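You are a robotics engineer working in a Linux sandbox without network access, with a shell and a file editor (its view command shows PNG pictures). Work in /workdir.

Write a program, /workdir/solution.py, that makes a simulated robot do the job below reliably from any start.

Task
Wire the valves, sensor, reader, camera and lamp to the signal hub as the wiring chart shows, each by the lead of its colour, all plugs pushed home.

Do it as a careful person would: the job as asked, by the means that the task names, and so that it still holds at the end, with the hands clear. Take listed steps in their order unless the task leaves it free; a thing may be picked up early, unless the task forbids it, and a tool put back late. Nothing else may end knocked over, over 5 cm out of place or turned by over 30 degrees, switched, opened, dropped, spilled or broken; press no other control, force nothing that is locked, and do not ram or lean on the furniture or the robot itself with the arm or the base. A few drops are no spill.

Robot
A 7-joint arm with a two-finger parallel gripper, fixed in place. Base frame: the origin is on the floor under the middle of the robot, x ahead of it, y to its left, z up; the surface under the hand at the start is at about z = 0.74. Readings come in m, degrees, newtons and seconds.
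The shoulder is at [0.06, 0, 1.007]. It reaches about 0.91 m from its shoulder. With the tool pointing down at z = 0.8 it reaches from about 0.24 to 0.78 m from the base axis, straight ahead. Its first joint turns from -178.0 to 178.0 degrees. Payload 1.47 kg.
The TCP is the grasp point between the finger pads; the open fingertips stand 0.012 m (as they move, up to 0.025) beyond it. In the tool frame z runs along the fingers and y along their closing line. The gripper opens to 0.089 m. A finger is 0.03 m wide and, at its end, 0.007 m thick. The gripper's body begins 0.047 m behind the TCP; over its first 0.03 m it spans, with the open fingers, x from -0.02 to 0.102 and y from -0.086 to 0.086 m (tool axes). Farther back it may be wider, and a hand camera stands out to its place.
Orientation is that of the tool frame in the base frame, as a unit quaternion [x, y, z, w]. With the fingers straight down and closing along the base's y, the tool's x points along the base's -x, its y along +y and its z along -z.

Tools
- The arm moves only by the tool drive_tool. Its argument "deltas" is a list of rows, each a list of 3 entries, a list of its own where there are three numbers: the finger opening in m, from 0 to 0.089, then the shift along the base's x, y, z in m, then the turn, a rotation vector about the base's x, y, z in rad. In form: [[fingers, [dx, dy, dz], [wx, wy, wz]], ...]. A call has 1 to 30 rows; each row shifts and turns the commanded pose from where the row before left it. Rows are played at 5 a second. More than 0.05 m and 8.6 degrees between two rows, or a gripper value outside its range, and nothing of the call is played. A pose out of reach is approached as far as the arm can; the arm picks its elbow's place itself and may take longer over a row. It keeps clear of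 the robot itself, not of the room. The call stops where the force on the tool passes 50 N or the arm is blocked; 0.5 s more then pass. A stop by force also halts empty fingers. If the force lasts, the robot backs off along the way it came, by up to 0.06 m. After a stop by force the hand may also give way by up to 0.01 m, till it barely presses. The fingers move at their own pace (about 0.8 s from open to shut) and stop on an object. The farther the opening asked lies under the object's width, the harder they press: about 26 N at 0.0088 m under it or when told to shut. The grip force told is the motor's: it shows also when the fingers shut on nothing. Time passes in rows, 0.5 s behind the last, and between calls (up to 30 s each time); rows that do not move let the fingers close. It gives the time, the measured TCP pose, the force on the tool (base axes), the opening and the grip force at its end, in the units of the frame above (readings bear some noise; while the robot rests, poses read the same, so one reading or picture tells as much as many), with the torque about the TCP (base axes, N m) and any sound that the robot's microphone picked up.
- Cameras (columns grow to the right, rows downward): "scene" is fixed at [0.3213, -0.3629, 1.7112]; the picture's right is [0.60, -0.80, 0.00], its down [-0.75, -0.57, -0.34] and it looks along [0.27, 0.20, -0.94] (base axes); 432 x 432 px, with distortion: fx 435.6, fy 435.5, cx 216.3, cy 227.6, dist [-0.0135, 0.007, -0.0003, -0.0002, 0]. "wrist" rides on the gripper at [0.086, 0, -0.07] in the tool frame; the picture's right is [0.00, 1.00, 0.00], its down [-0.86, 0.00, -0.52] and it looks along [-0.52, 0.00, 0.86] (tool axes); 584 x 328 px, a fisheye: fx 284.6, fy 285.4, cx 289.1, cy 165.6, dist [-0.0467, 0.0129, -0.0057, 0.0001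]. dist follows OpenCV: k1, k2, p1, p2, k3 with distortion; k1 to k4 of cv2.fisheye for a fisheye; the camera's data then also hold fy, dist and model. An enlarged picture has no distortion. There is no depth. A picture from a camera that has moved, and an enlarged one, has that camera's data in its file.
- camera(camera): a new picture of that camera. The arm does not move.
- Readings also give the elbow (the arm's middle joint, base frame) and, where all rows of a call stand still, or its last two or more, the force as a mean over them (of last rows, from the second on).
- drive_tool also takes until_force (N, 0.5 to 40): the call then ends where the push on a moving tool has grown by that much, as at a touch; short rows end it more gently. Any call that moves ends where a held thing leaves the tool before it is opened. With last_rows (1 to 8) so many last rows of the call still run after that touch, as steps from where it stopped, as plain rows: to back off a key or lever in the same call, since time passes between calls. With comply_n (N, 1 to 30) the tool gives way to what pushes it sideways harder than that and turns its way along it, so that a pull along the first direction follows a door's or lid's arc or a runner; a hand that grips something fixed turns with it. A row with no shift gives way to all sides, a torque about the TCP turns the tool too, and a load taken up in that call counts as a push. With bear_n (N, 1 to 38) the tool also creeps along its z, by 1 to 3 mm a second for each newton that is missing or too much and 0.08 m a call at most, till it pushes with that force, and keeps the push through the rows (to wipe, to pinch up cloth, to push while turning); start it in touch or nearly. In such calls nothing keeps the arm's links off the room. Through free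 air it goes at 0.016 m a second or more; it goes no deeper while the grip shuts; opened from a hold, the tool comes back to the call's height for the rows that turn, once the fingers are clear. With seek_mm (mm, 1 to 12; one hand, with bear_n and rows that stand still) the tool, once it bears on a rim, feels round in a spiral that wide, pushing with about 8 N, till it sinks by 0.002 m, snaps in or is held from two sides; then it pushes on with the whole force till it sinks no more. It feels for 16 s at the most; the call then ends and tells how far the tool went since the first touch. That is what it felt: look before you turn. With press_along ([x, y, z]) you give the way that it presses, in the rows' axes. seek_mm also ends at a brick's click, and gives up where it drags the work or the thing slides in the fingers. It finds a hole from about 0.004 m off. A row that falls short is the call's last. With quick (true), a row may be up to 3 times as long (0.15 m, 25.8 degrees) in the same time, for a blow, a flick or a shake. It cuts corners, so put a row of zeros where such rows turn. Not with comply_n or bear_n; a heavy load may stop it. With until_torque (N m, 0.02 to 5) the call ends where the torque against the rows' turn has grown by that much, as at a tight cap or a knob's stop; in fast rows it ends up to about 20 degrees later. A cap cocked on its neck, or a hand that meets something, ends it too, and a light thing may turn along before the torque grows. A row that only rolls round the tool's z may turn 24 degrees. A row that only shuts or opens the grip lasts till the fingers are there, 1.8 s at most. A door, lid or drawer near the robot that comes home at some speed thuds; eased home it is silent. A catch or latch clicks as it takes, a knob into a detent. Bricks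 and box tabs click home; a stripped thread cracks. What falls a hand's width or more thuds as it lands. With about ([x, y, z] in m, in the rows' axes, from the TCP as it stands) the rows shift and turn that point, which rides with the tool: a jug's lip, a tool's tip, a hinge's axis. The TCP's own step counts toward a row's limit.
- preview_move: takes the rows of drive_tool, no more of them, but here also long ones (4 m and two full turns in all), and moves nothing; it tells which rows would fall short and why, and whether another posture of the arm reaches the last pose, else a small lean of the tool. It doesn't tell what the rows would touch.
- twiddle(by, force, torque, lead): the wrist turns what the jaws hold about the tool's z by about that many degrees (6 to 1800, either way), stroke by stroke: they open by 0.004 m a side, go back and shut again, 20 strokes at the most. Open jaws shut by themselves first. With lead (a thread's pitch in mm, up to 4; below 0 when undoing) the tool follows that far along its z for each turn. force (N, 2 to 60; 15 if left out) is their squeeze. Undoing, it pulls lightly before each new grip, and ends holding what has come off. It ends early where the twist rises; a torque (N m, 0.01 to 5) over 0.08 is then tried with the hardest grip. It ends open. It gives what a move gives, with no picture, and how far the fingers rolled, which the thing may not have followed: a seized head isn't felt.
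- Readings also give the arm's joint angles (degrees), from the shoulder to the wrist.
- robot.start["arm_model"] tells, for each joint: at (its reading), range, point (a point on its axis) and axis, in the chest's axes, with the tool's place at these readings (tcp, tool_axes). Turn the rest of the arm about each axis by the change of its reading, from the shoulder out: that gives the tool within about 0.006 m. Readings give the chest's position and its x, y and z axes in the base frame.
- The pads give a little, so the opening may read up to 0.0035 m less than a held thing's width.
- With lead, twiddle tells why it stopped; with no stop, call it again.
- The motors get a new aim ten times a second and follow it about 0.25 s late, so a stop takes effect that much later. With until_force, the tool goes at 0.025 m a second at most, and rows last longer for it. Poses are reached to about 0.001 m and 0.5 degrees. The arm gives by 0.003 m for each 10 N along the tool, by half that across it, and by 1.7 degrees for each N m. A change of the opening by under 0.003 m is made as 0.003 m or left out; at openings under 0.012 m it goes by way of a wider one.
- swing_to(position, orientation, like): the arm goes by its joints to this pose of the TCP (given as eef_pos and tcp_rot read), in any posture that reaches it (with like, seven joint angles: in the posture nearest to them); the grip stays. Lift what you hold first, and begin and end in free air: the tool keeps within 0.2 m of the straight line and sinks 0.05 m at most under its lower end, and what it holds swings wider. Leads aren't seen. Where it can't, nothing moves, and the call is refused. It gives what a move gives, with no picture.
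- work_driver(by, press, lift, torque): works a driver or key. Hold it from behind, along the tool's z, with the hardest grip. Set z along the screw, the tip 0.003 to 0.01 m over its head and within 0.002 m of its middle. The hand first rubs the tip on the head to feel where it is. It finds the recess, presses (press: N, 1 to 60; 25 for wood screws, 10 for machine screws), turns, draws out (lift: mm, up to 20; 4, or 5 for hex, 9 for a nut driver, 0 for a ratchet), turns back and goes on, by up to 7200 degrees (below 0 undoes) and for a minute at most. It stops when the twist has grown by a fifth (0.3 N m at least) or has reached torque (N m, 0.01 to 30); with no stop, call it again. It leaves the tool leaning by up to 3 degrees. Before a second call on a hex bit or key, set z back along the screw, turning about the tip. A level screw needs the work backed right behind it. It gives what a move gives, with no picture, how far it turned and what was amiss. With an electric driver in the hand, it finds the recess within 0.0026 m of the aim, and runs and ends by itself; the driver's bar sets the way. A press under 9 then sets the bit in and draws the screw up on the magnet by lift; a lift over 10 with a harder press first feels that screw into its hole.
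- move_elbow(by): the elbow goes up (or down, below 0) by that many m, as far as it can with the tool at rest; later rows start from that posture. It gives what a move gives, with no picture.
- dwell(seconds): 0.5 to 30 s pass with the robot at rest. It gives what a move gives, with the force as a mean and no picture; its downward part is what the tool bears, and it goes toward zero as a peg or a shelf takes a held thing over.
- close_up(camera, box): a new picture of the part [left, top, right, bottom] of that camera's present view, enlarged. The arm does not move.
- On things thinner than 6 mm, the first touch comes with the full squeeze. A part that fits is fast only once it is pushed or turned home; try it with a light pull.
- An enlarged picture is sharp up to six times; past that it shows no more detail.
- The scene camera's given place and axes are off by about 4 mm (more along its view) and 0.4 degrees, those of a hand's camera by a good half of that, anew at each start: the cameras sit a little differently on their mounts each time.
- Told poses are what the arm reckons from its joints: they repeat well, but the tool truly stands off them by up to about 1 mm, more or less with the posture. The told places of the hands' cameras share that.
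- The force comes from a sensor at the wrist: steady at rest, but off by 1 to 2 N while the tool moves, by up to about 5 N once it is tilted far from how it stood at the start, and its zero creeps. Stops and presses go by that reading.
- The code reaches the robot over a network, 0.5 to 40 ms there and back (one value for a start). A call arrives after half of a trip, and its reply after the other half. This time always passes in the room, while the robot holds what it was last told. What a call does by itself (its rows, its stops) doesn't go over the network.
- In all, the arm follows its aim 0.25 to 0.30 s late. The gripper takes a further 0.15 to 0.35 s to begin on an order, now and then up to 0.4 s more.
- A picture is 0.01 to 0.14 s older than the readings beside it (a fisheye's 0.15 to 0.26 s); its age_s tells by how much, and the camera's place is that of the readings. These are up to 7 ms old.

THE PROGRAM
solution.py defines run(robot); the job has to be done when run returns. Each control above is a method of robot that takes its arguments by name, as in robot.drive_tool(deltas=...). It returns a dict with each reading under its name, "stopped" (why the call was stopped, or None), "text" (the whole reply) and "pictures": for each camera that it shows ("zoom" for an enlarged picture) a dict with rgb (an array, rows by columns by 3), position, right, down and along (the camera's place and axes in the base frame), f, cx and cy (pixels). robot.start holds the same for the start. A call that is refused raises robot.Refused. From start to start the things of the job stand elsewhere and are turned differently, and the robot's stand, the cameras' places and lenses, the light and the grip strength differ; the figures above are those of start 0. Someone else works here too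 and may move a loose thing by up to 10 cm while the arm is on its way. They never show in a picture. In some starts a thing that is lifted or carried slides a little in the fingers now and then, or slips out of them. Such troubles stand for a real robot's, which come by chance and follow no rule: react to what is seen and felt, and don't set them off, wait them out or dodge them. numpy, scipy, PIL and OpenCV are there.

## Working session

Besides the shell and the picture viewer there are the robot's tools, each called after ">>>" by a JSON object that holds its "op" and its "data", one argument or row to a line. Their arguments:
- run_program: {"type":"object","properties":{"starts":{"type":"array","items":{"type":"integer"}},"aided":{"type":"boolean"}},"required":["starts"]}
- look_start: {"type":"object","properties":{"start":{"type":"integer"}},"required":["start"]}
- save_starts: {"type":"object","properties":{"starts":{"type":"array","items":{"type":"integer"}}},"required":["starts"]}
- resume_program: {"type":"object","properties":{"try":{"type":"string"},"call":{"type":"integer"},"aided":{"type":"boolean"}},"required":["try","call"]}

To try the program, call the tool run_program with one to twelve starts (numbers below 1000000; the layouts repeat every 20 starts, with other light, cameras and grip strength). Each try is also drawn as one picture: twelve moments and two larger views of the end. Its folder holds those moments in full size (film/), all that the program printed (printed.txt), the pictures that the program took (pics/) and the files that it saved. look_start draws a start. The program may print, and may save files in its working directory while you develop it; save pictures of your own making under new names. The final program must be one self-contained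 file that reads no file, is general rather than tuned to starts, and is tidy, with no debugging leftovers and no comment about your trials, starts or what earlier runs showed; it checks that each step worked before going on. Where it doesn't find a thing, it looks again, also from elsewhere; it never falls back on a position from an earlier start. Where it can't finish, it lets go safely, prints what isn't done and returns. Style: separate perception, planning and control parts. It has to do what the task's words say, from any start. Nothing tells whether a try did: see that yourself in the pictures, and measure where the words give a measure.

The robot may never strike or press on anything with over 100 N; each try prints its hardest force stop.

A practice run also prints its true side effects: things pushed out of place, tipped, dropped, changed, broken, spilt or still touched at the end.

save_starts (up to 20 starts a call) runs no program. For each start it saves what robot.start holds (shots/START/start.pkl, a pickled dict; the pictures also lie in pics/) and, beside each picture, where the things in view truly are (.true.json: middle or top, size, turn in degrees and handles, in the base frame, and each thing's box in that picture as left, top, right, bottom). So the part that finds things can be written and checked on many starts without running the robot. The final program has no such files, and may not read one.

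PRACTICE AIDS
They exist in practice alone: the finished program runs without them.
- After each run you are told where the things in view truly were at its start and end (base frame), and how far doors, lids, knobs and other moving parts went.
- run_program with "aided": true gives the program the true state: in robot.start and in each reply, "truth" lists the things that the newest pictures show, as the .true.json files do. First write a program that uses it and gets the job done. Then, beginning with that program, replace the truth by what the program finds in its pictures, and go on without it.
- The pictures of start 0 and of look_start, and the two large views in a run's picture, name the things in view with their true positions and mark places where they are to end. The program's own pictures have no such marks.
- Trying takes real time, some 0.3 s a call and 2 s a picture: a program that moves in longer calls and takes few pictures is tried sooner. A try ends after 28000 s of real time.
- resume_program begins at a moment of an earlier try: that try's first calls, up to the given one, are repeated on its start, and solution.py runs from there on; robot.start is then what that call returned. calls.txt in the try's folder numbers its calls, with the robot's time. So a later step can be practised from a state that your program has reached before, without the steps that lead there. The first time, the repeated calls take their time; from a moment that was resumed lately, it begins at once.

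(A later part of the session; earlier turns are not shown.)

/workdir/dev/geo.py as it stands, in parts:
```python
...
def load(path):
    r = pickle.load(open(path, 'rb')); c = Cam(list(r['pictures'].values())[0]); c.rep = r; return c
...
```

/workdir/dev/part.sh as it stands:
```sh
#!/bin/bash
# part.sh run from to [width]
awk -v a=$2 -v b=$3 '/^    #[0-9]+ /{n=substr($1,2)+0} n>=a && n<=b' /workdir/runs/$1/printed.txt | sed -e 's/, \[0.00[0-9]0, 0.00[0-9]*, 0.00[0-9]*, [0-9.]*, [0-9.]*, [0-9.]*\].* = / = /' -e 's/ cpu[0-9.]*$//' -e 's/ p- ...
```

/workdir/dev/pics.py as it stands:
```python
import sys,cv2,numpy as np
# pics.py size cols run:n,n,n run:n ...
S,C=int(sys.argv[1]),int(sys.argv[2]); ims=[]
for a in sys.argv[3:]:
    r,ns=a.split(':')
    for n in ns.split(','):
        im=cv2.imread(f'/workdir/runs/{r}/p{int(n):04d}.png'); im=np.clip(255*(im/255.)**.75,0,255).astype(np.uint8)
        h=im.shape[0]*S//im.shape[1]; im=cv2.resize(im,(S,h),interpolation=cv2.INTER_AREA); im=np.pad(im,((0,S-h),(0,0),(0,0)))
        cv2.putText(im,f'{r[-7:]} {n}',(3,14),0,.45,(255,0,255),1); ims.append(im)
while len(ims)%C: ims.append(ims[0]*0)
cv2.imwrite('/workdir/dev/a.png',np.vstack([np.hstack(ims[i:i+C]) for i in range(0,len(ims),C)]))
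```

View /workdir/start0/pics/000_scene.png

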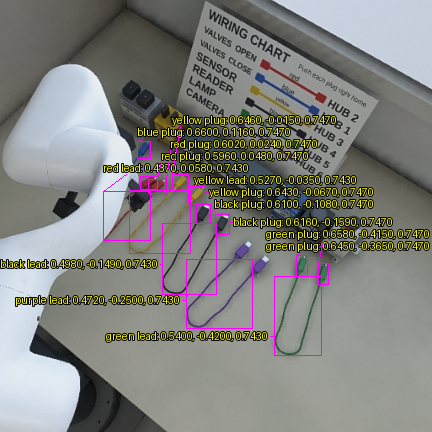

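```bash
cd /workdir/dev; python over.py 011_start0 011_start1 011_start2 011_start5 | cut -c1-230; ./part.sh 011_start1 28 62 170
```

```text
===== 011_start0
 ~ ~ ~
#29 red 144s ~ [610,43,747 y-16] g2.65 t0.25 [617,21,747 y-11] g- t1.50 TOW
#55 red 223s [611,73,747 y0] g0.35 IN:dev push <snap>
#83 red 308s [604,18,747 y-48] g0.35 IN:hub 2 push <snap>
#109 blue 396s [676,118,747 y7] g0.26 IN:hub 1 push <snap>
#139 blue 472s [669,172,747 y23] g1.05 t0.24 IN:dev push <snap>
#166 yellow 549s [659,-15,747 y-3] g2.29 t1.63 [656,-67,747 y-2] g0.46 IN:hub 3 pushX push <snap> STOP[stopped in row 2: it san]
#207 yellow 686s [659,-14,747 y-1] g2.13 t1.61 IN:dev STOP[stopped in row 6: the fo] !plug was lost or held back on its way.
#225 yellow 786s [678,1,747 y17] g2.51 t1.71 TOW ~ !a finger came down on something beside yellow plug.
#239 yellow 854s [677,2,747 y18] g2.33 t1.71 IN:dev !a finger came down on something beside yellow plug.
#251 yellow 901s [678,2,747 y18] g2.45 t1.73 IN:dev !a finger came down on something beside yellow plug.
#263 yellow 945s [678,2,747 y18] g2.47 t1.74 TOW <pop> STOP[stopped in row 3: the fo] !plug was lost or held back on its way.
#278 yellow 1027s [681,2,747 y13] g2.66 t1.76 IN:dev !a finger came down on something beside yellow plug.
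#290 purple 1071s [605,-237,747 y-6] g0.67 IN:hub 6 push <snap>
#316 purple 1169s ~ [607,-316,747 y-51] g- t0.15 TOW
#335 purple 1242s [578,-357,747 y-64] g- t0.23 TOW
#352 purple 1304s [525,-378,747 y-73] g- t0.23 TOW
#369 purple 1347s [444,-400,747 y-94] g- t0.20 TOW
#386 purple 1386s [496,-391,747 y-81] g- t0.25 TOW
#403 purple 1428s [436,-383,747 y-81] g- t0.13 TOW
#420 black 1475s ~ [631,-156,747 y4] g1.46 t0.10 [624,-104,747 y2] g1.69 t0.10 TOW
#445 black 1541s [631,-156,747 y-0] g1.79 t0.10 [624,-104,747 y2] g1.69 t0.10 TOW
#468 black 1607s [632,-157,747 y-0] g1.79 t0.10 [624,-104,747 y1] g1.69 t0.11 IN:dev push <snap>
#502 black 1693s [626,-102,747 y17] g1.50 t0.10 TOW
#519 black 1741s [637,-102,747 y33] g0.63 IN:hub 4 push <snap>
#545 green 1801s [660,-359,747 y14] g0.44 IN:hub 5 push <snap>
#571 green 1880s [673,-419,747 y-42] g1.31 t0.31 TOW
#588 green 1924s ~ [622,-437,747 y-58] g- t0.14 TOW
#607 green 1971s ~ [644,-389,747 y-34] g1.35 t0.18 IN:dev push <snap> <pop> pushX STOP[stopped in row 1: the fo] !plug was lost or held back on its way. ~
#680 red 2139s [683,-26,747 y-12] g2.04 t1.77 IN:hub 2 !a finger came down on something beside red plug.
#692 red 2170s [683,-26,747 y-12] g- t3.00 TOW !fingers did not shut on red plug alone.
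#706 red 2221s [681,-25,748 y-11] g2.02 t1.76 IN:hub 2 !a finger came down on something beside red plug.
#718 red 2256s [681,-25,749 y-11] g2.00 t1.76 IN:hub 2 !a finger came down on something beside red plug.
#730 red 2298s [683,-27,747 y-15] g2.04 t1.76 IN:hub 2 !a finger came down on something beside red plug.
#742 red 2330s [681,-25,749 y-15] g1.85 t1.72 TOW !a finger came down on something beside red plug.
#754 red 2371s [682,-24,749 y-15] g1.82 t1.72 IN:hub 2 !a finger came down on something beside red plug.
#766 blue 2410s [699,-2,762 y-16] g1.92 t1.84 IN:hub 1 push <snap>
#792 yellow 2506s !yellow plug is not where it seemed to be.
#800 yellow 2523s [685,12,747 y17] g- t- !there is no room to take a yellow plug.
#808 yellow 2543s !yellow plug is not where it seemed to be.
#816 yellow 2565s [684,12,748 y17] g- t- !there is no room to take a yellow plug.
#824 yellow 2586s ~ [684,13,747 y17] g- t- !there is no room to take a yellow plug.
#834 yellow 2622s [684,12,747 y17] g- t- !there is no room to take a yellow plug.
#842 yellow 2645s [685,12,747 y17] g- t- !there is no room to take a yellow plug.
#850 purple 2667s [584,-310,747 y-34] g2.59 t1.65 IN:dev !fingers did not shut on purple plug alone.
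#864 purple 2726s [584,-309,747 y-33] g2.59 t1.69 IN:dev pushX push STOP[stopped in row 2: it san]X push STOP[stopped in row 2: it san] <snap> <pop> push <snap> <pop> <pop> ~
#962 red 3090s [674,7,747 y-0] g2.22 t1.71 IN:hub 2 STOP[stopped in row 3: the fo] STOP[stopped in row 2: the fo] !plug was lost or held back on its way.
#979 red 3141s [661,-11,747 y-15] g1.80 t1.70 IN:hub 2 !a finger came down on something beside red plug.
#991 red 3170s [658,-7,748 y-13] g1.84 t1.70 IN:hub 2 !a finger came down on something beside red plug.
#1003 red 3201s [655,-7,748 y-14] g1.78 t1.67 TOW
#1020 red 3263s [627,-35,747 y-17] g0.59 IN:hub 2 push <snap>
#1046 yellow 3348s [698,29,747 y14] g- t1.86 TOW <pop> !a finger came down on something beside yellow plug.
#1058 yellow 3385s [696,32,747 y16] g- t2.00 TOW
#1076 yellow 3467s ~ [690,47,747 y27] g3.11 t1.94 IN:dev !a finger came down on something beside yellow plug.
#1090 yellow 3516s [689,45,749 y26] g2.24 t1.91 IN:dev !a finger came down on something beside yellow plug.
#1102 yellow 3551s [691,45,747 y26] g- t2.02 TOW !a finger came down on something beside yellow plug.
#1114 yellow 3583s [691,46,747 y26] g- t2.00 TOW !a finger came down on something beside yellow plug.
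#1126 yellow 3614s [692,45,747 y26] g- t2.04 TOW !a finger came down on something beside yellow plug. ~
Not done: the blue plug into hub 1, the yellow plug into the yellow lead's device, the black plug into the black lead's device, the green plug into hub 5, the green plug into the green lead's device.
END 3693 s real
===== 011_start1
 ~ ~ ~
#29 red 140s ~ [599,98,747 y10] g0.96 t0.12 [609,48,747 y11] g0.35 IN:hub 2 push <snap>
#66 red 251s !arm could not change its posture: it found no way there; 
#69 red 258s ~ [599,102,747 y30] g1.48 t0.16 TOW
#88 red 324s [616,87,747 y40] g1.22 t0.21 IN:dev push <snap> ~
#116 yellow 422s [685,2,749 y-1] g0.36 IN:dev pushX pushX pushX !yellow plug did not go into yellow lead's device.
#163 yellow 664s [687,0,747 y-6] g0.62 t0.22 [687,-48,747 y-12] g2.26 t1.81 IN:dev !yellow plug does not sit well in fingers.
#189 yellow 802s [689,-1,747 y-9] g0.71 t0.25 [684,-47,747 y-14] g2.15 t1.74 TOW
#212 yellow 913s [642,29,747 y4] g0.47 IN:dev pushX pushX push STOP[stopped in row 2: it san]X !yellow plug did not go into yellow lead's device.
#259 yellow 1190s [643,27,747 y-0] g0.35 IN:dev pushX pushX pushX STOP[stopped in row 1: the fo] !plug was lost or held back on its way.
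#301 yellow 1374s [644,-31,747 y-26] g1.93 t1.64 [695,77,747 y-3] g0.38 t0.10 TOW
#324 yellow 1432s [642,-28,747 y-25] g1.91 t1.62 [647,75,747 y-1] g0.29 IN:dev pushX pushX pushX !yellow plug did not go into yellow lead's device.
#378 blue 1619s [676,151,747 y15] g0.36 IN:hub 1 push <snap>
#404 blue 1684s !blue plug is not where it seemed to be.
#412 blue 1696s ~ [662,204,747 y33] g1.82 t1.60 IN:dev STOP[stopped in row 4: the fo] !plug was lost or held back on its way.
#431 blue 1748s [662,189,747 y41] g0.76 t0.28 IN:dev push <snap>
#457 purple 1820s <pop, pop> [661,-269,747 y-7] g1.22 t0.20 [670,-217,747 y-9] g- t1.70 TOW
#480 purple 1893s [641,-293,747 y-10] g1.32 t0.19 [669,-217,747 y-9] g- t1.70 IN:dev push <snap>
#513 purple 1966s [669,-217,747 y-9] g- t1.70 TOW STOP[stopped in row 3: the he] !fingers did not shut on purple plug alone.
#527 purple 2006s [669,-211,747 y9] g- t1.77 TOW !a finger came down on something beside purple plug.
#539 purple 2037s !purple plug is not where it seemed to be.
#547 purple 2049s !purple plug is not where it seemed to be.
#555 purple 2063s [668,-207,747 y12] g- t1.90 TOW !a finger came down on something beside purple plug.
#567 black 2097s !black plug is not where it seemed to be.
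#575 black 2111s ~ !black plug is not where it seemed to be.
#585 black 2138s !black plug is not where it seemed to be.
#593 black 2155s !black plug is not where it seemed to be.
#601 black 2172s !black plug is not where it seemed to be.
#609 black 2188s !black plug is not where it seemed to be.
#617 black 2211s !black plug is not where it seemed to be.
#625 green 2229s ~ [584,-317,747 y16] g1.91 t1.64 [599,-367,747 y16] g1.11 t0.17 TOW
#650 green 2329s [584,-317,747 y16] g1.93 t1.64 [612,-398,747 y0] g1.10 t0.16 IN:dev push <snap>
#683 green 2450s !green plug is not where it seemed to be.
#691 green 2466s !green plug is not where it seemed to be.
#699 green 2485s !green plug is not where it seemed to be.
#707 green 2503s !green plug is not where it seemed to be.
#715 green 2522s !green plug is not where it seemed to be. ~
#749 red 2601s ~ [599,-138,747 y113] g1.79 t1.70 ~ [603,-246,747 y-119] g0.57 IN:hub 2 push <snap>
#787 red 2773s ~ [518,-29,746 y165] g0.21 IN:dev push <snap> ~
#819 yellow 2926s [634,-22,747 y-23] g0.34 IN:hub 3 push <snap>
#846 yellow 2984s ~ [643,97,747 y38] g2.59 t0.22 TOW
#865 yellow 3050s [648,106,747 y43] g2.21 t0.21 TOW
#882 yellow 3096s [653,100,747 y40] g1.75 t0.14 IN:dev pushX pushX pushX !yellow plug did not go into yellow lead's device.
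#928 yellow 3267s [650,101,747 y42] g0.21 IN:dev pushX push <snap> STOP[stopped in row 2: it san]
#963 purple 3374s [679,-201,747 y24] g1.33 t0.34 IN:hub 6 !a finger came down on something beside purple plug.
#975 purple 3401s [679,-200,747 y24] g1.44 t0.36 IN:hub 6 !a finger came down on something beside purple plug.
#987 purple 3431s [679,-201,747 y24] g1.48 t0.35 IN:hub 6 !a finger came down on something beside purple plug.
#999 purple 3466s [679,-200,747 y24] g1.33 t0.37 TOW !a finger came down on something beside purple plug.
#1011 purple 3506s [679,-201,747 y24] g1.27 t0.37 IN:hub 6 !a finger came down on something beside purple plug.
#1023 purple 3540s [679,-200,747 y24] g1.63 t0.43 IN:hub 6 !a finger came down on something beside purple plug.
#1035 purple 3570s [679,-201,747 y24] g1.33 t0.34 IN:hub 6 !a finger came down on something beside purple plug.
#1047 black 3599s [643,-193,747 y-9] g2.59 t0.75 [653,-177,747 y-18] g1.93 t1.70 TOW
#1074 black 3666s [619,-185,747 y-0] g2.85 t0.58 [635,-171,747 y-21] g- t1.65 TOW
#1097 black 3731s [608,-207,747 y-1] g1.63 t0.11 [619,-167,747 y-17] g0.76 t0.12 IN:hub 4 push <snap>
#1131 black 3825s [616,-217,747 y-22] g0.82 IN:dev push <snap>
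#1159 green 3904s [590,-285,747 y62] g0.43 IN:hub 5 push <snap> ~
#1213 purple 4039s ~ [679,-201,747 y28] g0.43 t0.19 IN:hub 6 push <snap> ~
All plugs are home.
END 4187 s real
===== 011_start2
 ~ ~ ~
#29 red 132s ~ [579,221,748 y-8] g1.12 t0.21 [572,169,748 y-8] g0.41 IN:hub 2 push <snap>
#63 red 234s [582,229,748 y27] g2.59 t0.39 TOW
#80 red 290s ~ [606,233,748 y45] g- t0.85 TOW
#99 red 366s ~ ~ [636,235,751 y37] g1.89 t0.57 IN:dev ~ push <snap>
#132 yellow 476s [677,164,748 y7] g0.42 IN:dev pushX pushX pushX STOP[stopped in row 1: the fo] !plug was lost or held back on its way.
#182 yellow 728s [689,110,748 y-16] g1.98 t1.60 [694,241,748 y6] g- t1.39 TOW
#207 yellow 835s [679,116,748 y-7] g1.72 t1.60 [648,214,748 y5] g0.31 IN:dev pushX pushX pushX STOP[stopped in row 1: the fo] !plug was lost or held back on its way.
#258 yellow 1108s !yellow plug is not where it seemed to be.
#266 yellow 1125s [679,115,748 y-13] g1.69 t1.60 [695,232,748 y3] g- t0.51 TOW
#289 yellow 1216s [669,121,748 y-7] g1.71 t1.60 [648,204,748 y2] g0.29 IN:dev pushX pushX pushX !yellow plug did not go into yellow lead's device.
#341 yellow 1409s [653,128,748 y-14] g1.76 t1.60 [650,203,748 y0] g0.29 t0.10 IN:dev pushX pushX pushX STOP[stopped in row 1: the fo] !plug was lost or held back on its way.
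#393 blue 1594s [685,275,748 y26] g- t0.79 [658,318,748 y29] g1.04 t0.11 TOW
#416 blue 1657s [661,274,748 y4] g0.39 IN:hub 1 push <snap>
#443 blue 1725s ~ [635,384,748 y65] g- t0.32 TOW
#462 blue 1780s [642,410,748 y67] g- t0.16 TOW
#479 blue 1826s [610,424,748 y75] g- t0.15 TOW
#496 blue 1870s [571,413,748 y78] g- t0.21 TOW
#513 blue 1911s [596,395,748 y60] g- t0.31 TOW
#530 purple 1953s [625,-136,748 y-4] g1.23 t0.22 [629,-83,748 y-4] g0.46 IN:hub 6 push <snap>
#562 purple 2029s [627,-140,748 y-18] g1.18 t0.18 TOW
#579 purple 2075s ~ [621,-180,748 y-41] g1.54 t0.51 IN:dev push <snap> ~
#609 black 2178s [612,-8,748 y-4] g0.73 IN:dev push <snap>
#635 black 2273s [616,50,748 y38] g1.84 t0.11 TOW
#652 black 2348s [629,48,748 y44] g0.91 t0.11 IN:hub 4 push <snap>
#678 green 2455s [664,-196,748 y2] g1.44 t0.32 [666,-247,748 y1] g1.10 t0.15 TOW
#701 green 2535s [664,-196,748 y1] g1.68 t0.29 [643,-279,748 y-4] g1.10 t0.16 IN:dev push <snap>
#734 green 2640s [664,-196,748 y1] g1.51 t0.29 TOW
#751 green 2698s [666,-194,748 y21] g0.60 IN:hub 5 push <snap> ~
#803 yellow 2867s [660,124,748 y-15] g1.71 t1.60 [677,239,748 y4] g0.29 t0.10 IN:dev pushX pushX pushX STOP[stopped in row 1: the fo] !plug was lost or held back on its way.
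#855 yellow 3033s !yellow plug is not where it seemed to be.
#863 yellow 3046s [664,122,748 y-19] g1.77 t1.60 [694,235,748 y-0] g0.38 t0.10 TOW
#886 yellow 3104s [653,129,748 y-19] g1.70 t1.60 [648,236,748 y-0] g0.31 IN:dev pushX pushX pushX !yellow plug did not go into yellow lead's device.
#936 yellow 3288s [650,133,748 y-21] g1.73 t1.60 [648,237,748 y-2] g0.33 t0.10 IN:dev pushX pushX pushX !yellow plug did not go into yellow lead's device.
#991 yellow 3525s [651,134,748 y-22] g1.72 t1.60 [650,237,748 y-4] g0.32 t0.10 IN:dev pushX pushX pushX !yellow plug did not go into yellow lead's device.
#1041 yellow 3749s !yellow plug is not where it seemed to be.
#1049 blue 3764s ~ [560,387,748 y65] g- t0.37 TOW
#1068 blue 3831s [526,391,748 y69] g- t0.26 TOW
#1085 blue 3890s [563,381,748 y58] g- t0.42 TOW
#1102 blue 3943s [525,390,748 y69] g- t0.25 TOW
#1119 blue 3992s [557,378,748 y57] g- t0.57 TOW
#1136 blue 4047s [538,386,748 y63] g- t0.43 TOW
#1153 blue 4100s ~ ~ !blue plug is not where it seemed to be. ~
#1191 yellow 4188s [652,136,748 y-18] g1.75 t1.60 [650,238,748 y-4] g0.32 t0.10 IN:dev pushX pushX pushX !yellow plug did not go into yellow lead's device.
#1243 yellow 4374s [657,137,748 y-21] g1.69 t1.60 [653,238,748 y-5] g0.32 t0.10 TOW
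#1266 yellow 4442s [640,149,748 y-13] g1.70 t1.60 [640,238,748 y0] g0.31 IN:dev pushX pushX pushX !yellow plug did not go into yellow lead's device.
#1319 yellow 4677s !yellow plug is not where it seemed to be.
#1327 yellow 4691s !yellow plug is not where it seemed to be.
#1335 yellow 4706s !yellow plug is not where it seemed to be.
#1343 yellow 4722s !yellow plug is not where it seemed to be.
#1351 blue 4736s [586,361,750 y41] g1.49 t0.25 IN:dev push <snap> ~ ~
Not done: the yellow plug into the yellow lead's device, the yellow plug into hub 3.
END 4909 s real
===== 011_start5
 ~ ~ ~
#30 red 129s ~ [651,117,747 y-18] g0.31 IN:dev push <snap>
#58 red 204s [634,65,747 y-37] g0.31 IN:hub 2 push <snap>
#84 blue 285s [677,213,747 y7] g0.24 IN:hub 1 push <snap>
#111 blue 377s [671,269,747 y34] g2.30 t1.64 IN:dev STOP[stopped in row 4: the fo] STOP[stopped in row 1: the fo] !plug was lost or held back on its way.
#127 blue 416s [675,266,747 y46] g2.55 t1.77 TOW ~ <pop>
#146 blue 481s [628,293,747 y58] g1.42 t0.23 IN:dev push <snap> ~
#174 yellow 579s [667,26,747 y-3] g1.84 t1.60 [663,-25,747 y-3] g0.43 IN:hub 3 push <snap>
#206 yellow 688s !yellow plug is not where it seemed to be.
#214 yellow 706s !yellow plug is not where it seemed to be.
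#222 yellow 722s !yellow plug is not where it seemed to be.
#230 yellow 741s !yellow plug is not where it seemed to be.
#238 yellow 759s !yellow plug is not where it seemed to be.
#246 yellow 777s !yellow plug is not where it seemed to be.
#254 purple 796s ~ [588,-212,747 y-7] g1.19 t0.12 [594,-162,747 y-7] g1.90 t0.42 TOW
#279 purple 905s [600,-235,747 y-1] g1.31 t0.12 [595,-161,747 y-7] g1.93 t0.49 IN:dev push <snap>
#312 purple 1030s [598,-152,747 y33] g0.45 IN:hub 6 push <snap>
#338 black 1139s [676,-124,747 y13] g1.87 t1.52 [664,-74,747 y13] g1.65 t0.10 TOW
#361 black 1215s [676,-124,747 y14] g1.87 t1.60 [644,-71,747 y12] g1.54 t0.10 TOW
#384 black 1290s [674,-123,747 y16] g1.86 t1.60 [648,-69,747 y13] g1.66 t0.10 TOW
#407 black 1350s [674,-123,747 y16] g1.86 t1.60 [651,-66,747 y11] g1.36 t0.10 IN:hub 4 push <snap>
#439 black 1426s [675,-125,747 y9] g1.82 t0.52 TOW
#456 black 1485s [651,-152,747 y-17] g1.87 t0.31 TOW
#473 black 1532s [648,-147,747 y-18] g1.79 t0.25 IN:dev STOP[stopped in row 1: the he] <pop> !plug was lost or held back on its way.
#491 green 1579s [596,-292,747 y18] g0.50 IN:hub 5 push <snap>
#520 green 1654s [599,-333,747 y-33] g0.86 IN:dev push <snap> ~
#573 red 1757s [685,267,747 y23] g0.35 IN:dev push <snap>
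#600 yellow 1811s [667,27,747 y-3] g1.86 t1.61 IN:dev STOP[stopped in row 4: the fo] !plug was lost or held back on its way.
#617 yellow 1864s [684,39,747 y12] g2.28 t1.75 TOW STOP[stopped in row 3: the fo] !plug was lost or held back on its way.
#633 yellow 1907s ~ [673,37,747 y15] g1.91 t1.61 IN:dev !a finger came down on something beside yellow plug.
#647 yellow 1940s [674,38,747 y15] g1.89 t1.60 IN:dev <pop> !a finger came down on something beside yellow plug.
#659 yellow 1969s [672,41,747 y13] g1.93 t1.62 IN:dev pushX STOP[stopped in row 1: the fo] STOP[stopped in row 1: the fo] !plug was lost or held back on its way.
#687 yellow 2065s [696,138,766 y12] g1.98 t1.62 TOW
#704 yellow 2120s [650,162,747 y18] g0.46 IN:dev pushX pushX push <snap> STOP[stopped in row 2: it san]
#750 purple 2361s [695,-155,747 y24] g1.37 t0.68 IN:hub 6 push <snap>
#778 black 2463s [699,-29,747 y37] g- t- !there is no room to take a black plug.
#786 black 2486s [699,-29,747 y37] g- t- !there is no room to take a black plug.
#794 black 2510s [699,-29,747 y37] g- t- !there is no room to take a black plug.
#802 black 2535s [699,-29,747 y37] g- t- !there is no room to take a black plug.
#810 black 2560s [699,-29,747 y37] g- t- !there is no room to take a black plug.
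#818 black 2585s [699,-29,747 y37] g- t- !there is no room to take a black plug.
#826 black 2610s [698,-28,747 y37] g- t- !there is no room to take a black plug. ~
#860 red 2692s !red plug is not where it seemed to be.
#868 red 2706s !red plug is not where it seemed to be.
#876 red 2720s !red plug is not where it seemed to be.
#884 red 2735s !red plug is not where it seemed to be.
#892 red 2750s !red plug is not where it seemed to be.
#900 red 2765s !red plug is not where it seemed to be.
#908 red 2778s !red plug is not where it seemed to be.
#916 black 2792s ~ [699,-29,747 y37] g- t- !there is no room to take a black plug.
#926 black 2824s [699,-29,747 y37] g- t- !there is no room to take a black plug.
#934 black 2848s [700,-29,747 y37] g- t- !there is no room to take a black plug.
#942 black 2873s [699,-29,747 y37] g- t- !there is no room to take a black plug.
#950 black 2891s [699,-29,747 y37] g- t- !there is no room to take a black plug.
#958 black 2908s [699,-29,747 y37] g- t- !there is no room to take a black plug.
#966 black 2927s [699,-29,747 y37] g- t- !there is no room to take a black plug. ~
Not done: the red plug into hub 2, the black plug into the black lead's device.
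END 2991 s real
#28 8 (596.7,124.5,924.7 y11.6 p0.1 r-0.3) F[0.43 0.53 0.12] o30.1 
#29 camera 0 1.8s
  plan_order[[red, blue, yellow, black, green, purple], Rail] = [red, yellow, blue, purple, black, green]
> advance [red] [140s]
> find [red] [140s]
#30 4 (581.5,72.6,924.8 y6.9 p-0.1 r0.2) F[ 0.14 -0.1   0.04] o30.1 
#31 camera 0 1.6s TRUE (583,97,747 y11 t90) (593,46,747 y11 t90)
  find_plugs red [[0.9911, (599.1,98.8,747.3 y12.0)], [0.9801, (608.1,46.8,747.3 y12.0)]]
  find = TableMap
  pairings[red, Rail] = [[(599.1,98.8,747.3 y12.0), the red lead's device], [(608.1,46.8,747.3 y12.0), hub 2]]
> inspect [red, (599.1,98.8,747.3 y12.0), the red lead's device, TableMap] [143s]
#32 7 (439.0,0.3,1029.6 y0.3 p-19.8 r0.1) F[-0.3  0.2 -0.1] o30.1 
#33 swing_to 0 {'position': [0.44, 0.0, 1.03], 'like': [-85, 65, 85, 120, -80, 55, -130]} (440.0,-0.4,1029.5 y-0.1 p-20.1 r0.1) F[0.1 0.1 0.1] o30.1 
#34 7 (553.9,-6.2,885.0 y-0.6 p-11.9 r-0.1) F[ 0.58 -0.06 -0.64] o30.1 
#35 close_up 0 {'box': [335, 36, 485, 186]} 1.6s TRUE (583,97,747 y11 t90) (593,46,747 y11 t90)
#36 5 (581.5,95.3,916.7 y9.1 p0.1 r0.2) F[ 0.09  0.16 -0.19] o30.1 
#37 close_up 0 {'box': [216, 24, 362, 170]} 1.5s TRUE (583,97,747 y11 t90) (593,46,747 y11 t90)
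#38 4 (573.8,93.3,837.4 y12.0 p-12.1 r-0.4) F[ 0.12 -0.28 -0.44] o30.1 
#39 close_up 0 {'box': [185, 12, 401, 228]} 1.6s TRUE (583,97,747 y11 t90) (593,46,747 y11 t90)
  fit_lying_plug[[pic37], (599.1,98.8,747.3 y12.0), red, 0.7398] = [(599.9,98.3,747.3 y11.0), 0.9533]
  fit_lying_plug[[pic35, pic37, pic39], (599.9,98.3,747.3 y11.0), red, 0.7398] = [(599.8,98.6,747.3 y10.9), 0.9014]
  find_plugs red [[0.9911, (599.1,98.8,747.3 y12.0)], [0.9801, (608.1,46.8,747.3 y12.0)]]
  fit_lying_plug[[pic37], (599.1,98.8,747.3 y12.0), red, 0.7398] = [(599.9,98.3,747.3 y11.0), 0.9533]
  fit_lying_plug[[pic37], (608.1,46.8,747.3 y12.0), red, 0.7398] = [(609.9,47.4,747.3 y11.0), 0.9737]
  inspect = red@(599.8,98.6,747.3 y10.9)
  plan_grip[red@(599.8,98.6,747.3 y10.9), the red lead's device] = Grip((572.4,93.3,769.8 y10.9 p-20.0 r0.0) o27.0 t15.0 c0.96)
  plan_tow[red@(599.8,98.6,747.3 y10.9)] = Grip((595.8,97.8,766.1 y10.9) o27.0 t15.0 c0.12)
> inspect [red, (608.1,46.8,747.3 y12.0), hub 2, TableMap] [164s]
#40 6 (563.8,-57.0,884.6 y-5.7 p-12.1 r0.3) F[-0.35 -0.65  0.06] o30.1 
#41 close_up 0 {'box': [334, 23, 488, 177]} 1.7s TRUE (583,97,747 y11 t90) (593,46,747 y11 t90)
#42 5 (590.2,43.0,916.0 y3.9 p-0.1 r-0.3) F[0.07 0.48 0.03] o30.1 
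#43 close_up 0 {'box': [217, 25, 363, 171]} 1.7s TRUE (583,97,747 y11 t90) (593,46,747 y11 t90)
#44 5 (583.8,41.5,837.6 y12.2 p-11.6 r0.1) F[ 0.6   0.06 -0.19] o30.1 
#45 close_up 0 {'box': [185, 13, 399, 227]} 1.6s TRUE (583,97,747 y11 t90) (593,46,747 y11 t90)
  fit_lying_plug[[pic43], (608.1,46.8,747.3 y12.0), red, 0.7398] = [(610.0,48.0,747.3 y10.8), 0.9463]
  fit_lying_plug[[pic41, pic43, pic45], (610.0,48.0,747.3 y10.8), red, 0.7398] = [(609.8,48.1,747.3 y11.1), 0.9021]
  find_plugs red [[0.9911, (599.1,98.8,747.3 y12.0)], [0.9801, (608.1,46.8,747.3 y12.0)]]
  fit_lying_plug[[pic43], (599.1,98.8,747.3 y12.0), red, 0.7398] = [(600.1,99.0,747.3 y11.1), 1.0000]
  fit_lying_plug[[pic43], (608.1,46.8,747.3 y12.0), red, 0.7398] = [(610.0,48.0,747.3 y10.8), 0.9463]
  inspect = red@(609.8,48.1,747.3 y11.1)
  plan_grip[red@(609.8,48.1,747.3 y11.1), hub 2] = Grip((588.5,44.0,770.3 y11.1 p-5.0 r0.0) o27.0 t15.0 c0.35)
> plug_in [red@(609.8,48.1,747.3 y11.1), Grip((588.5,44.0,770.3 y11.1 p-5.0 r0.0) o27.0 t15.0 c0.35), hub 2] [180s]
> take [red, (609.8,48.1,747.3 y11.1), Grip((588.5,44.0,770.3 y11.1 p-5.0 r0.0) o27.0 t15.0 c0.35)] [180s]
#46 2 (584.2,42.8,820.2 y11.0 p-5.2 r-0.0) F[ 0.4  0.1 -0.3] o27.2 
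#47 6 {'until_force': 4.0} (586.9,43.1,791.9 y11.0 p-5.2 r-0.0) F[ 0.1  0.  -0.2] o27.2 
#48 8 {'until_force': 3.0} (588.0,44.7,770.1 y11.1 p-5.1 r0.1) F[0.  0.4 0. ] o27.2 
#49 3 (588.3,44.2,770.4 y11.0 p-5.1 r-0.0) F[-0.14  0.12 -0.11] o15.4 
  take = (-19.7,0.0,24.9 y180.0 p-5.1 r180.0)
> carry [red, (-19.7,0.0,24.9 y180.0 p-5.1 r180.0), hub 2] [188s]
#50 13 {'until_force': 6.0} (657.0,-35.8,831.1 y0.2 p-4.9 r0.1) F[-0.2  0.3 -0.5] o14.7 
> insert [red, (-19.7,0.0,24.9 y180.0 p-5.1 r180.0), hub 2] [207s]
> aim [red, (-19.7,0.0,24.9 y180.0 p-5.1 r180.0), hub 2] [207s]
#51 2 {'until_force': 6.0} (657.4,-36.3,793.7 y-0.2 p-5.0 r0.2) F[ 0.1 -0.1 -0.1] o14.7 
#52 1 (657.5,-36.2,793.9 y-0.2 p-5.0 r0.2) F[-0.11 -0.16 -0.15] o14.7 
#53 close_up 0 {'box': [213, 165, 373, 325]} 2.6s TRUE (585,95,747 y28 t90) (663,-36,771 y0 t90)
  best_fit[pic53, (679.3,-36.2,770.8 y-0.2 p0.0 r0.2), red = [(679.2,-37.3,770.9 y-0.1 p-0.2 r0.2), 0.5042]
  best_fit[pic53, (679.3,-36.2,770.8 y-0.2 p0.0 r0.2), red = [(680.4,-37.3,770.4 y-0.1 p-2.5 r0.2), 0.5668]
  aim = [(-19.6,-1.1,24.8 y179.9 p-4.8 r-180.0), (709.5,-35.9,779.8 y0.0)]
> push_home [red, (-19.6,-1.1,24.8 y179.9 p-4.8 r-180.0), (709.5,-35.9,779.8 y0.0), 0.0000] [218s]
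#54 3 (665.2,-34.6,802.5 y-0.2 p-4.9 r-0.3) F[ 0.2  0.2 -0.1] o14.7 
#55 3 (669.6,-35.1,802.6 y-0.2 p-4.9 r-0.3) F[ 0.2  0.3 -0.4] o14.7 
#56 3 (676.6,-34.1,802.6 y-0.2 p-4.9 r-0.3) F[-0.1  0.1 -0.4] o14.7 
#57 12 {'bear_n': 22.0} (688.7,-34.5,803.3 y-0.1 p-3.9 r-0.5) F[-16.44  -1.15   4.11] o14.7 heard: snap
#58 3 (688.5,-34.6,803.1 y-0.2 p-4.4 r-0.2) F[-8.34 -0.64  0.2 ] o14.7 
#59 3 (688.4,-34.7,803.1 y-0.1 p-4.5 r-0.1) F[-4.66  0.17 -0.88] o14.7 
#60 3 (688.4,-34.7,803.0 y-0.1 p-4.5 r-0.1) F[-1.99  0.42 -4.08] o14.7 
#61 3 (688.4,-34.7,803.0 y-0.1 p-4.6 r-0.1) F[-3.63  0.35 -2.93] o14.7 
#62 3 (688.3,-34.7,802.9 y-0.2 p-4.8 r-0.1) F[-1.62  0.13 -1.8 ] o14.7 
  push_home = True
> let_go [] [244s]
```

```bash
cd /workdir/dev; ./part.sh 011_start1 431 462 150; python - <<'E'
import pickle
for n in (31,35,39,53):
    p=pickle.load(open(f'/workdir/runs/011_start1/p{n:04d}.pkl','rb')); print({k:v for k,v in p.items()})
E
```

```text
#431 4 (622.6,177.4,857.6 y33.7 p-20.3 r-0.1) F[-0.1 -0.1 -0.4] o22.7 
Setback: the plug was lost or held back on its way.
> advance [blue] [1748s]
> find [blue] [1748s]
#432 6 (638.3,204.2,925.0 y17.7 p0.0 r-0.1) F[ 0.38  0.36 -0.41] o30.1 
#433 camera 0 1.5s TRUE (650,180,747 y42 t90) (693,5,781 y0 t88)
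  find_plugs blue [[0.9392, (662.2,189.4,747.3 y42.0)], [0.6132, (706.5,-21.3,747.3 y0.0)]]
  find = TableMap
  pairings[blue, Rail] = [[(662.2,189.4,747.3 y42.0), the blue lead's device]]
> inspect [blue, (662.2,189.4,747.3 y42.0), the blue lead's device, TableMap] [1751s]
#434 6 (623.7,68.1,884.4 y6.2 p-12.0 r0.2) F[ 0.17 -0.49 -0.3 ] o30.1 
#435 close_up 0 {'box': [332, 49, 480, 197]} 1.5s TRUE (650,180,747 y42 t90) (693,5,781 y0 t88)
#436 5 (651.3,173.8,916.8 y14.7 p-0.2 r-0.0) F[ 0.3   0.5  -0.11] o30.1 
#437 close_up 0 {'box': [216, 23, 362, 169]} 1.5s TRUE (650,180,747 y42 t90) (693,5,781 y0 t88)
#438 7 (644.0,172.6,836.8 y41.9 p-11.7 r0.1) F[ 0.38 -0.37 -0.49] o30.1 
#439 close_up 0 {'box': [184, 12, 400, 228]} 1.5s TRUE (650,180,747 y42 t90) (693,5,781 y0 t88)
  fit_lying_plug[[pic437], (662.2,189.4,747.3 y42.0), blue, 0.7398] = [(662.6,190.0,747.3 y41.4), 0.7807]
  fit_lying_plug[[pic435, pic437, pic439], (662.6,190.0,747.3 y41.4), blue, 0.7398] = [(662.3,189.8,747.3 y41.4), 0.6434]
  find_plugs blue [[0.9392, (662.2,189.4,747.3 y42.0)], [0.6132, (706.5,-21.3,747.3 y0.0)]]
  fit_lying_plug[[pic437], (662.2,189.4,747.3 y42.0), blue, 0.7398] = [(662.6,190.0,747.3 y41.4), 0.7807]
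  inspect = blue@(662.3,189.8,747.3 y41.4)
  plan_grip[blue@(662.3,189.8,747.3 y41.4), the blue lead's device] = Grip((641.4,171.4,769.8 y41.4 p-20.0 r-0.0) o27.0 t15.0 c0.76)
  plan_tow[blue@(662.3,189.8,747.3 y41.4)] = Grip((648.9,177.9,769.0 y41.4 p-14.0 r0.0) o27.0 t15.0 c0.28)
> plug_in [blue@(662.3,189.8,747.3 y41.4), Grip((641.4,171.4,769.8 y41.4 p-20.0 r-0.0) o27.0 t15.0 c0.76), the blue lead's device] [1764s]
> take [blue, (662.3,189.8,747.3 y41.4), Grip((641.4,171.4,769.8 y41.4 p-20.0 r-0.0) o27.0 t15.0 c0.76)] [1764s]
#440 3 (629.4,160.0,817.1 y41.5 p-20.2 r0.1) F[ 0.3 -0.1 -0.3] o26.9 
#441 6 {'until_force': 4.0} (635.7,167.0,790.1 y41.7 p-19.8 r-0.3) F[ 0.1 -0.4 -0.6] o26.9 
#442 8 {'until_force': 3.0} (641.5,170.9,770.1 y41.6 p-19.8 r-0.1) F[ 0.1 -0.3 -0.4] o26.9 
#443 3 (641.5,171.0,770.1 y41.6 p-19.8 r-0.1) F[ 0.03 -0.3  -0.46] o15.4 
  take = (-18.7,0.0,30.9 y180.0 p-19.8 r180.0)
> carry [blue, (-18.7,0.0,30.9 y180.0 p-19.8 r180.0), the blue lead's device] [1771s]
#444 19 {'until_force': 6.0} (649.7,156.6,830.0 y-0.1 p-20.0 r0.0) F[-1.2  1.1 -2. ] o14.7 
> insert [blue, (-18.7,0.0,30.9 y180.0 p-19.8 r180.0), the blue lead's device] [1784s]
> aim [blue, (-18.7,0.0,30.9 y180.0 p-19.8 r180.0), the blue lead's device] [1784s]
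#445 2 {'until_force': 6.0} (651.1,156.7,794.4 y-0.2 p-20.0 r0.0) F[-0.2 -0.5 -0.1] o14.7 
#446 1 (651.0,156.7,794.1 y-0.2 p-20.0 r0.0) F[-0.15 -0.49 -0.22] o14.7 
#447 close_up 0 {'box': [215, 162, 371, 318]} 1.6s TRUE (663,157,771 y0 t90) (693,5,781 y0 t88)
  best_fit[pic447, (679.2,156.6,771.4 y-0.2 p-0.3 r0.0), blue = [(679.6,156.2,772.2 y-0.3 p-0.1 r0.0), 0.4779]
  best_fit[pic447, (679.2,156.6,771.4 y-0.2 p-0.3 r0.0), blue = [(678.2,156.3,772.7 y-0.3 p1.0 r0.0), 0.5131]
  aim = [(-19.4,-0.4,30.3 y-180.0 p-20.0 r180.0), (709.4,157.4,780.3 y0.0)]
> push_home [blue, (-19.4,-0.4,30.3 y-180.0 p-20.0 r180.0), (709.4,157.4,780.3 y0.0), 0.0000] [1792s]
#448 3 (658.4,157.8,802.5 y0.4 p-19.5 r-0.1) F[-0.4  0.1 -1.2] o14.7 
#449 3 (663.4,157.7,802.7 y0.4 p-19.5 r-0.1) F[-0.5  0.4 -1.3] o14.7 
#450 3 (669.1,157.9,802.0 y0.4 p-19.5 r-0.1) F[-1.   0.  -1.3] o14.7 
#451 12 {'bear_n': 22.0} (681.2,157.9,803.3 y0.3 p-18.9 r0.1) F[-14.84   0.75   2.63] o14.7 heard: snap
#452 3 (681.1,158.0,803.2 y0.2 p-19.2 r-0.0) F[-9.19  0.48  0.32] o14.7 
#453 3 (681.0,158.0,803.1 y0.2 p-19.5 r-0.0) F[-3.86  0.07 -1.15] o14.7 
  push_home = True
> let_go [] [1811s]
#454 3 (681.8,157.6,803.8 y0.3 p-19.5 r0.1) F[-1.55 -0.35 -0.49] o22.7 
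#455 4 (661.7,157.7,860.0 y0.4 p-19.5 r-0.1) F[-0.3  0.  -3.2] o23.0 
> check [blue, the blue lead's device] [1816s]
> plug_at [blue, the blue lead's device] [1816s]
#456 3 (672.9,156.9,865.2 y0.3 p-17.0 r-0.2) F[-0.77  0.21 -3.74] o23.0 
#457 close_up 0 {'box': [228, 77, 356, 205]} 1.5s TRUE (693,158,780 y0 t90) (693,5,781 y0 t89)
  best_fit[pic457, (709.4,156.9,779.8 y0.0), blue = [(710.0,157.5,780.1 y0.7 p-0.6 r0.1), 0.9704]
  plug_at = (710.0,157.5,780.1 y0.7 p-0.6 r0.1)
> advance [purple] [1820s]
> find [purple] [1820s]
#458 13 (642.4,-241.7,925.6 y-20.6 p-0.1 r0.1) F[ 0.19 -0.31 -0.53] o30.1 heard: pop, pop
#459 camera 0 1.6s TRUE 
  find_plugs purple [[0.9580, (662.6,-267.1,747.3 y-6.0)], [0.7827, (668.5,-216.1,747.3 y-6.0)], [0.7061, (624.0,-204.9,747.3 y156.0)]]
  find = TableMap
  pairings[purple, Rail] = [[(662.6,-267.1,747.3 y-6.0), the purple lead's device], [(668.5,-216.1,747.3 y-6.0), hub 6]]
> inspect [purple, (662.6,-267.1,747.3 y-6.0), the purple lead's device, TableMap] [1830s]
#460 5 (618.1,-159.1,884.3 y-14.9 p-11.8 r0.0) F[-0.18  0.06 -0.44] o30.1 
#461 close_up 0 {'box': [107, 65, 251, 209]} 1.7s TRUE 
#462 5 (644.0,-267.6,916.7 y-22.4 p-0.3 r0.1) F[ 0.51 -0.09 -0.31] o30.1 
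{'position': array([0.4961, 0.0609, 0.9947]), 'right': array([-0.1202,  0.9927,  0.0017]), 'down': array([0.8493, 0.1019, 0.518 ]), 'along': array([ 0.514 ,  0.0638, -0.8553]), 'f': 284.6, 'cx': 289.1, 'cy': 165.6, 'fy': 285.4, 'dist': array([-0.0467,  0.0129, -0.0057,  0.0001]), 'model': 'fisheye', 'age_s': 0.228}
{'position': array([ 0.4556, -0.006 ,  0.9358]), 'right': array([ 0.0114,  0.9999, -0.0036]), 'down': array([ 0.7306, -0.006 ,  0.6827]), 'along': array([ 0.6827, -0.0104, -0.7307]), 'f': 743.4, 'cx': -121.5, 'cy': 491.9, 'age_s': 0.219}
{'position': array([0.4776, 0.0721, 0.8877]), 'right': array([-0.2071,  0.9783, -0.0054]), 'down': array([0.7124, 0.1546, 0.6846]), 'along': array([ 0.6706,  0.1379, -0.7289]), 'f': 637.8, 'cx': 279.8, 'cy': 424.3, 'age_s': 0.219}
{'position': array([ 0.5659, -0.0372,  0.856 ]), 'right': array([0.0041, 1.    , 0.0019]), 'down': array([ 0.8076, -0.0044,  0.5897]), 'along': array([ 5.897e-01, -8.000e-04, -8.076e-01]), 'f': 878.3, 'cx': 276.5, 'cy': 1.9, 'age_s': 0.231}
```

```bash
cd /workdir/dev; python pics.py 380 3 011_start1:433,437,439,447,457,459
```

```text
(no output)
```

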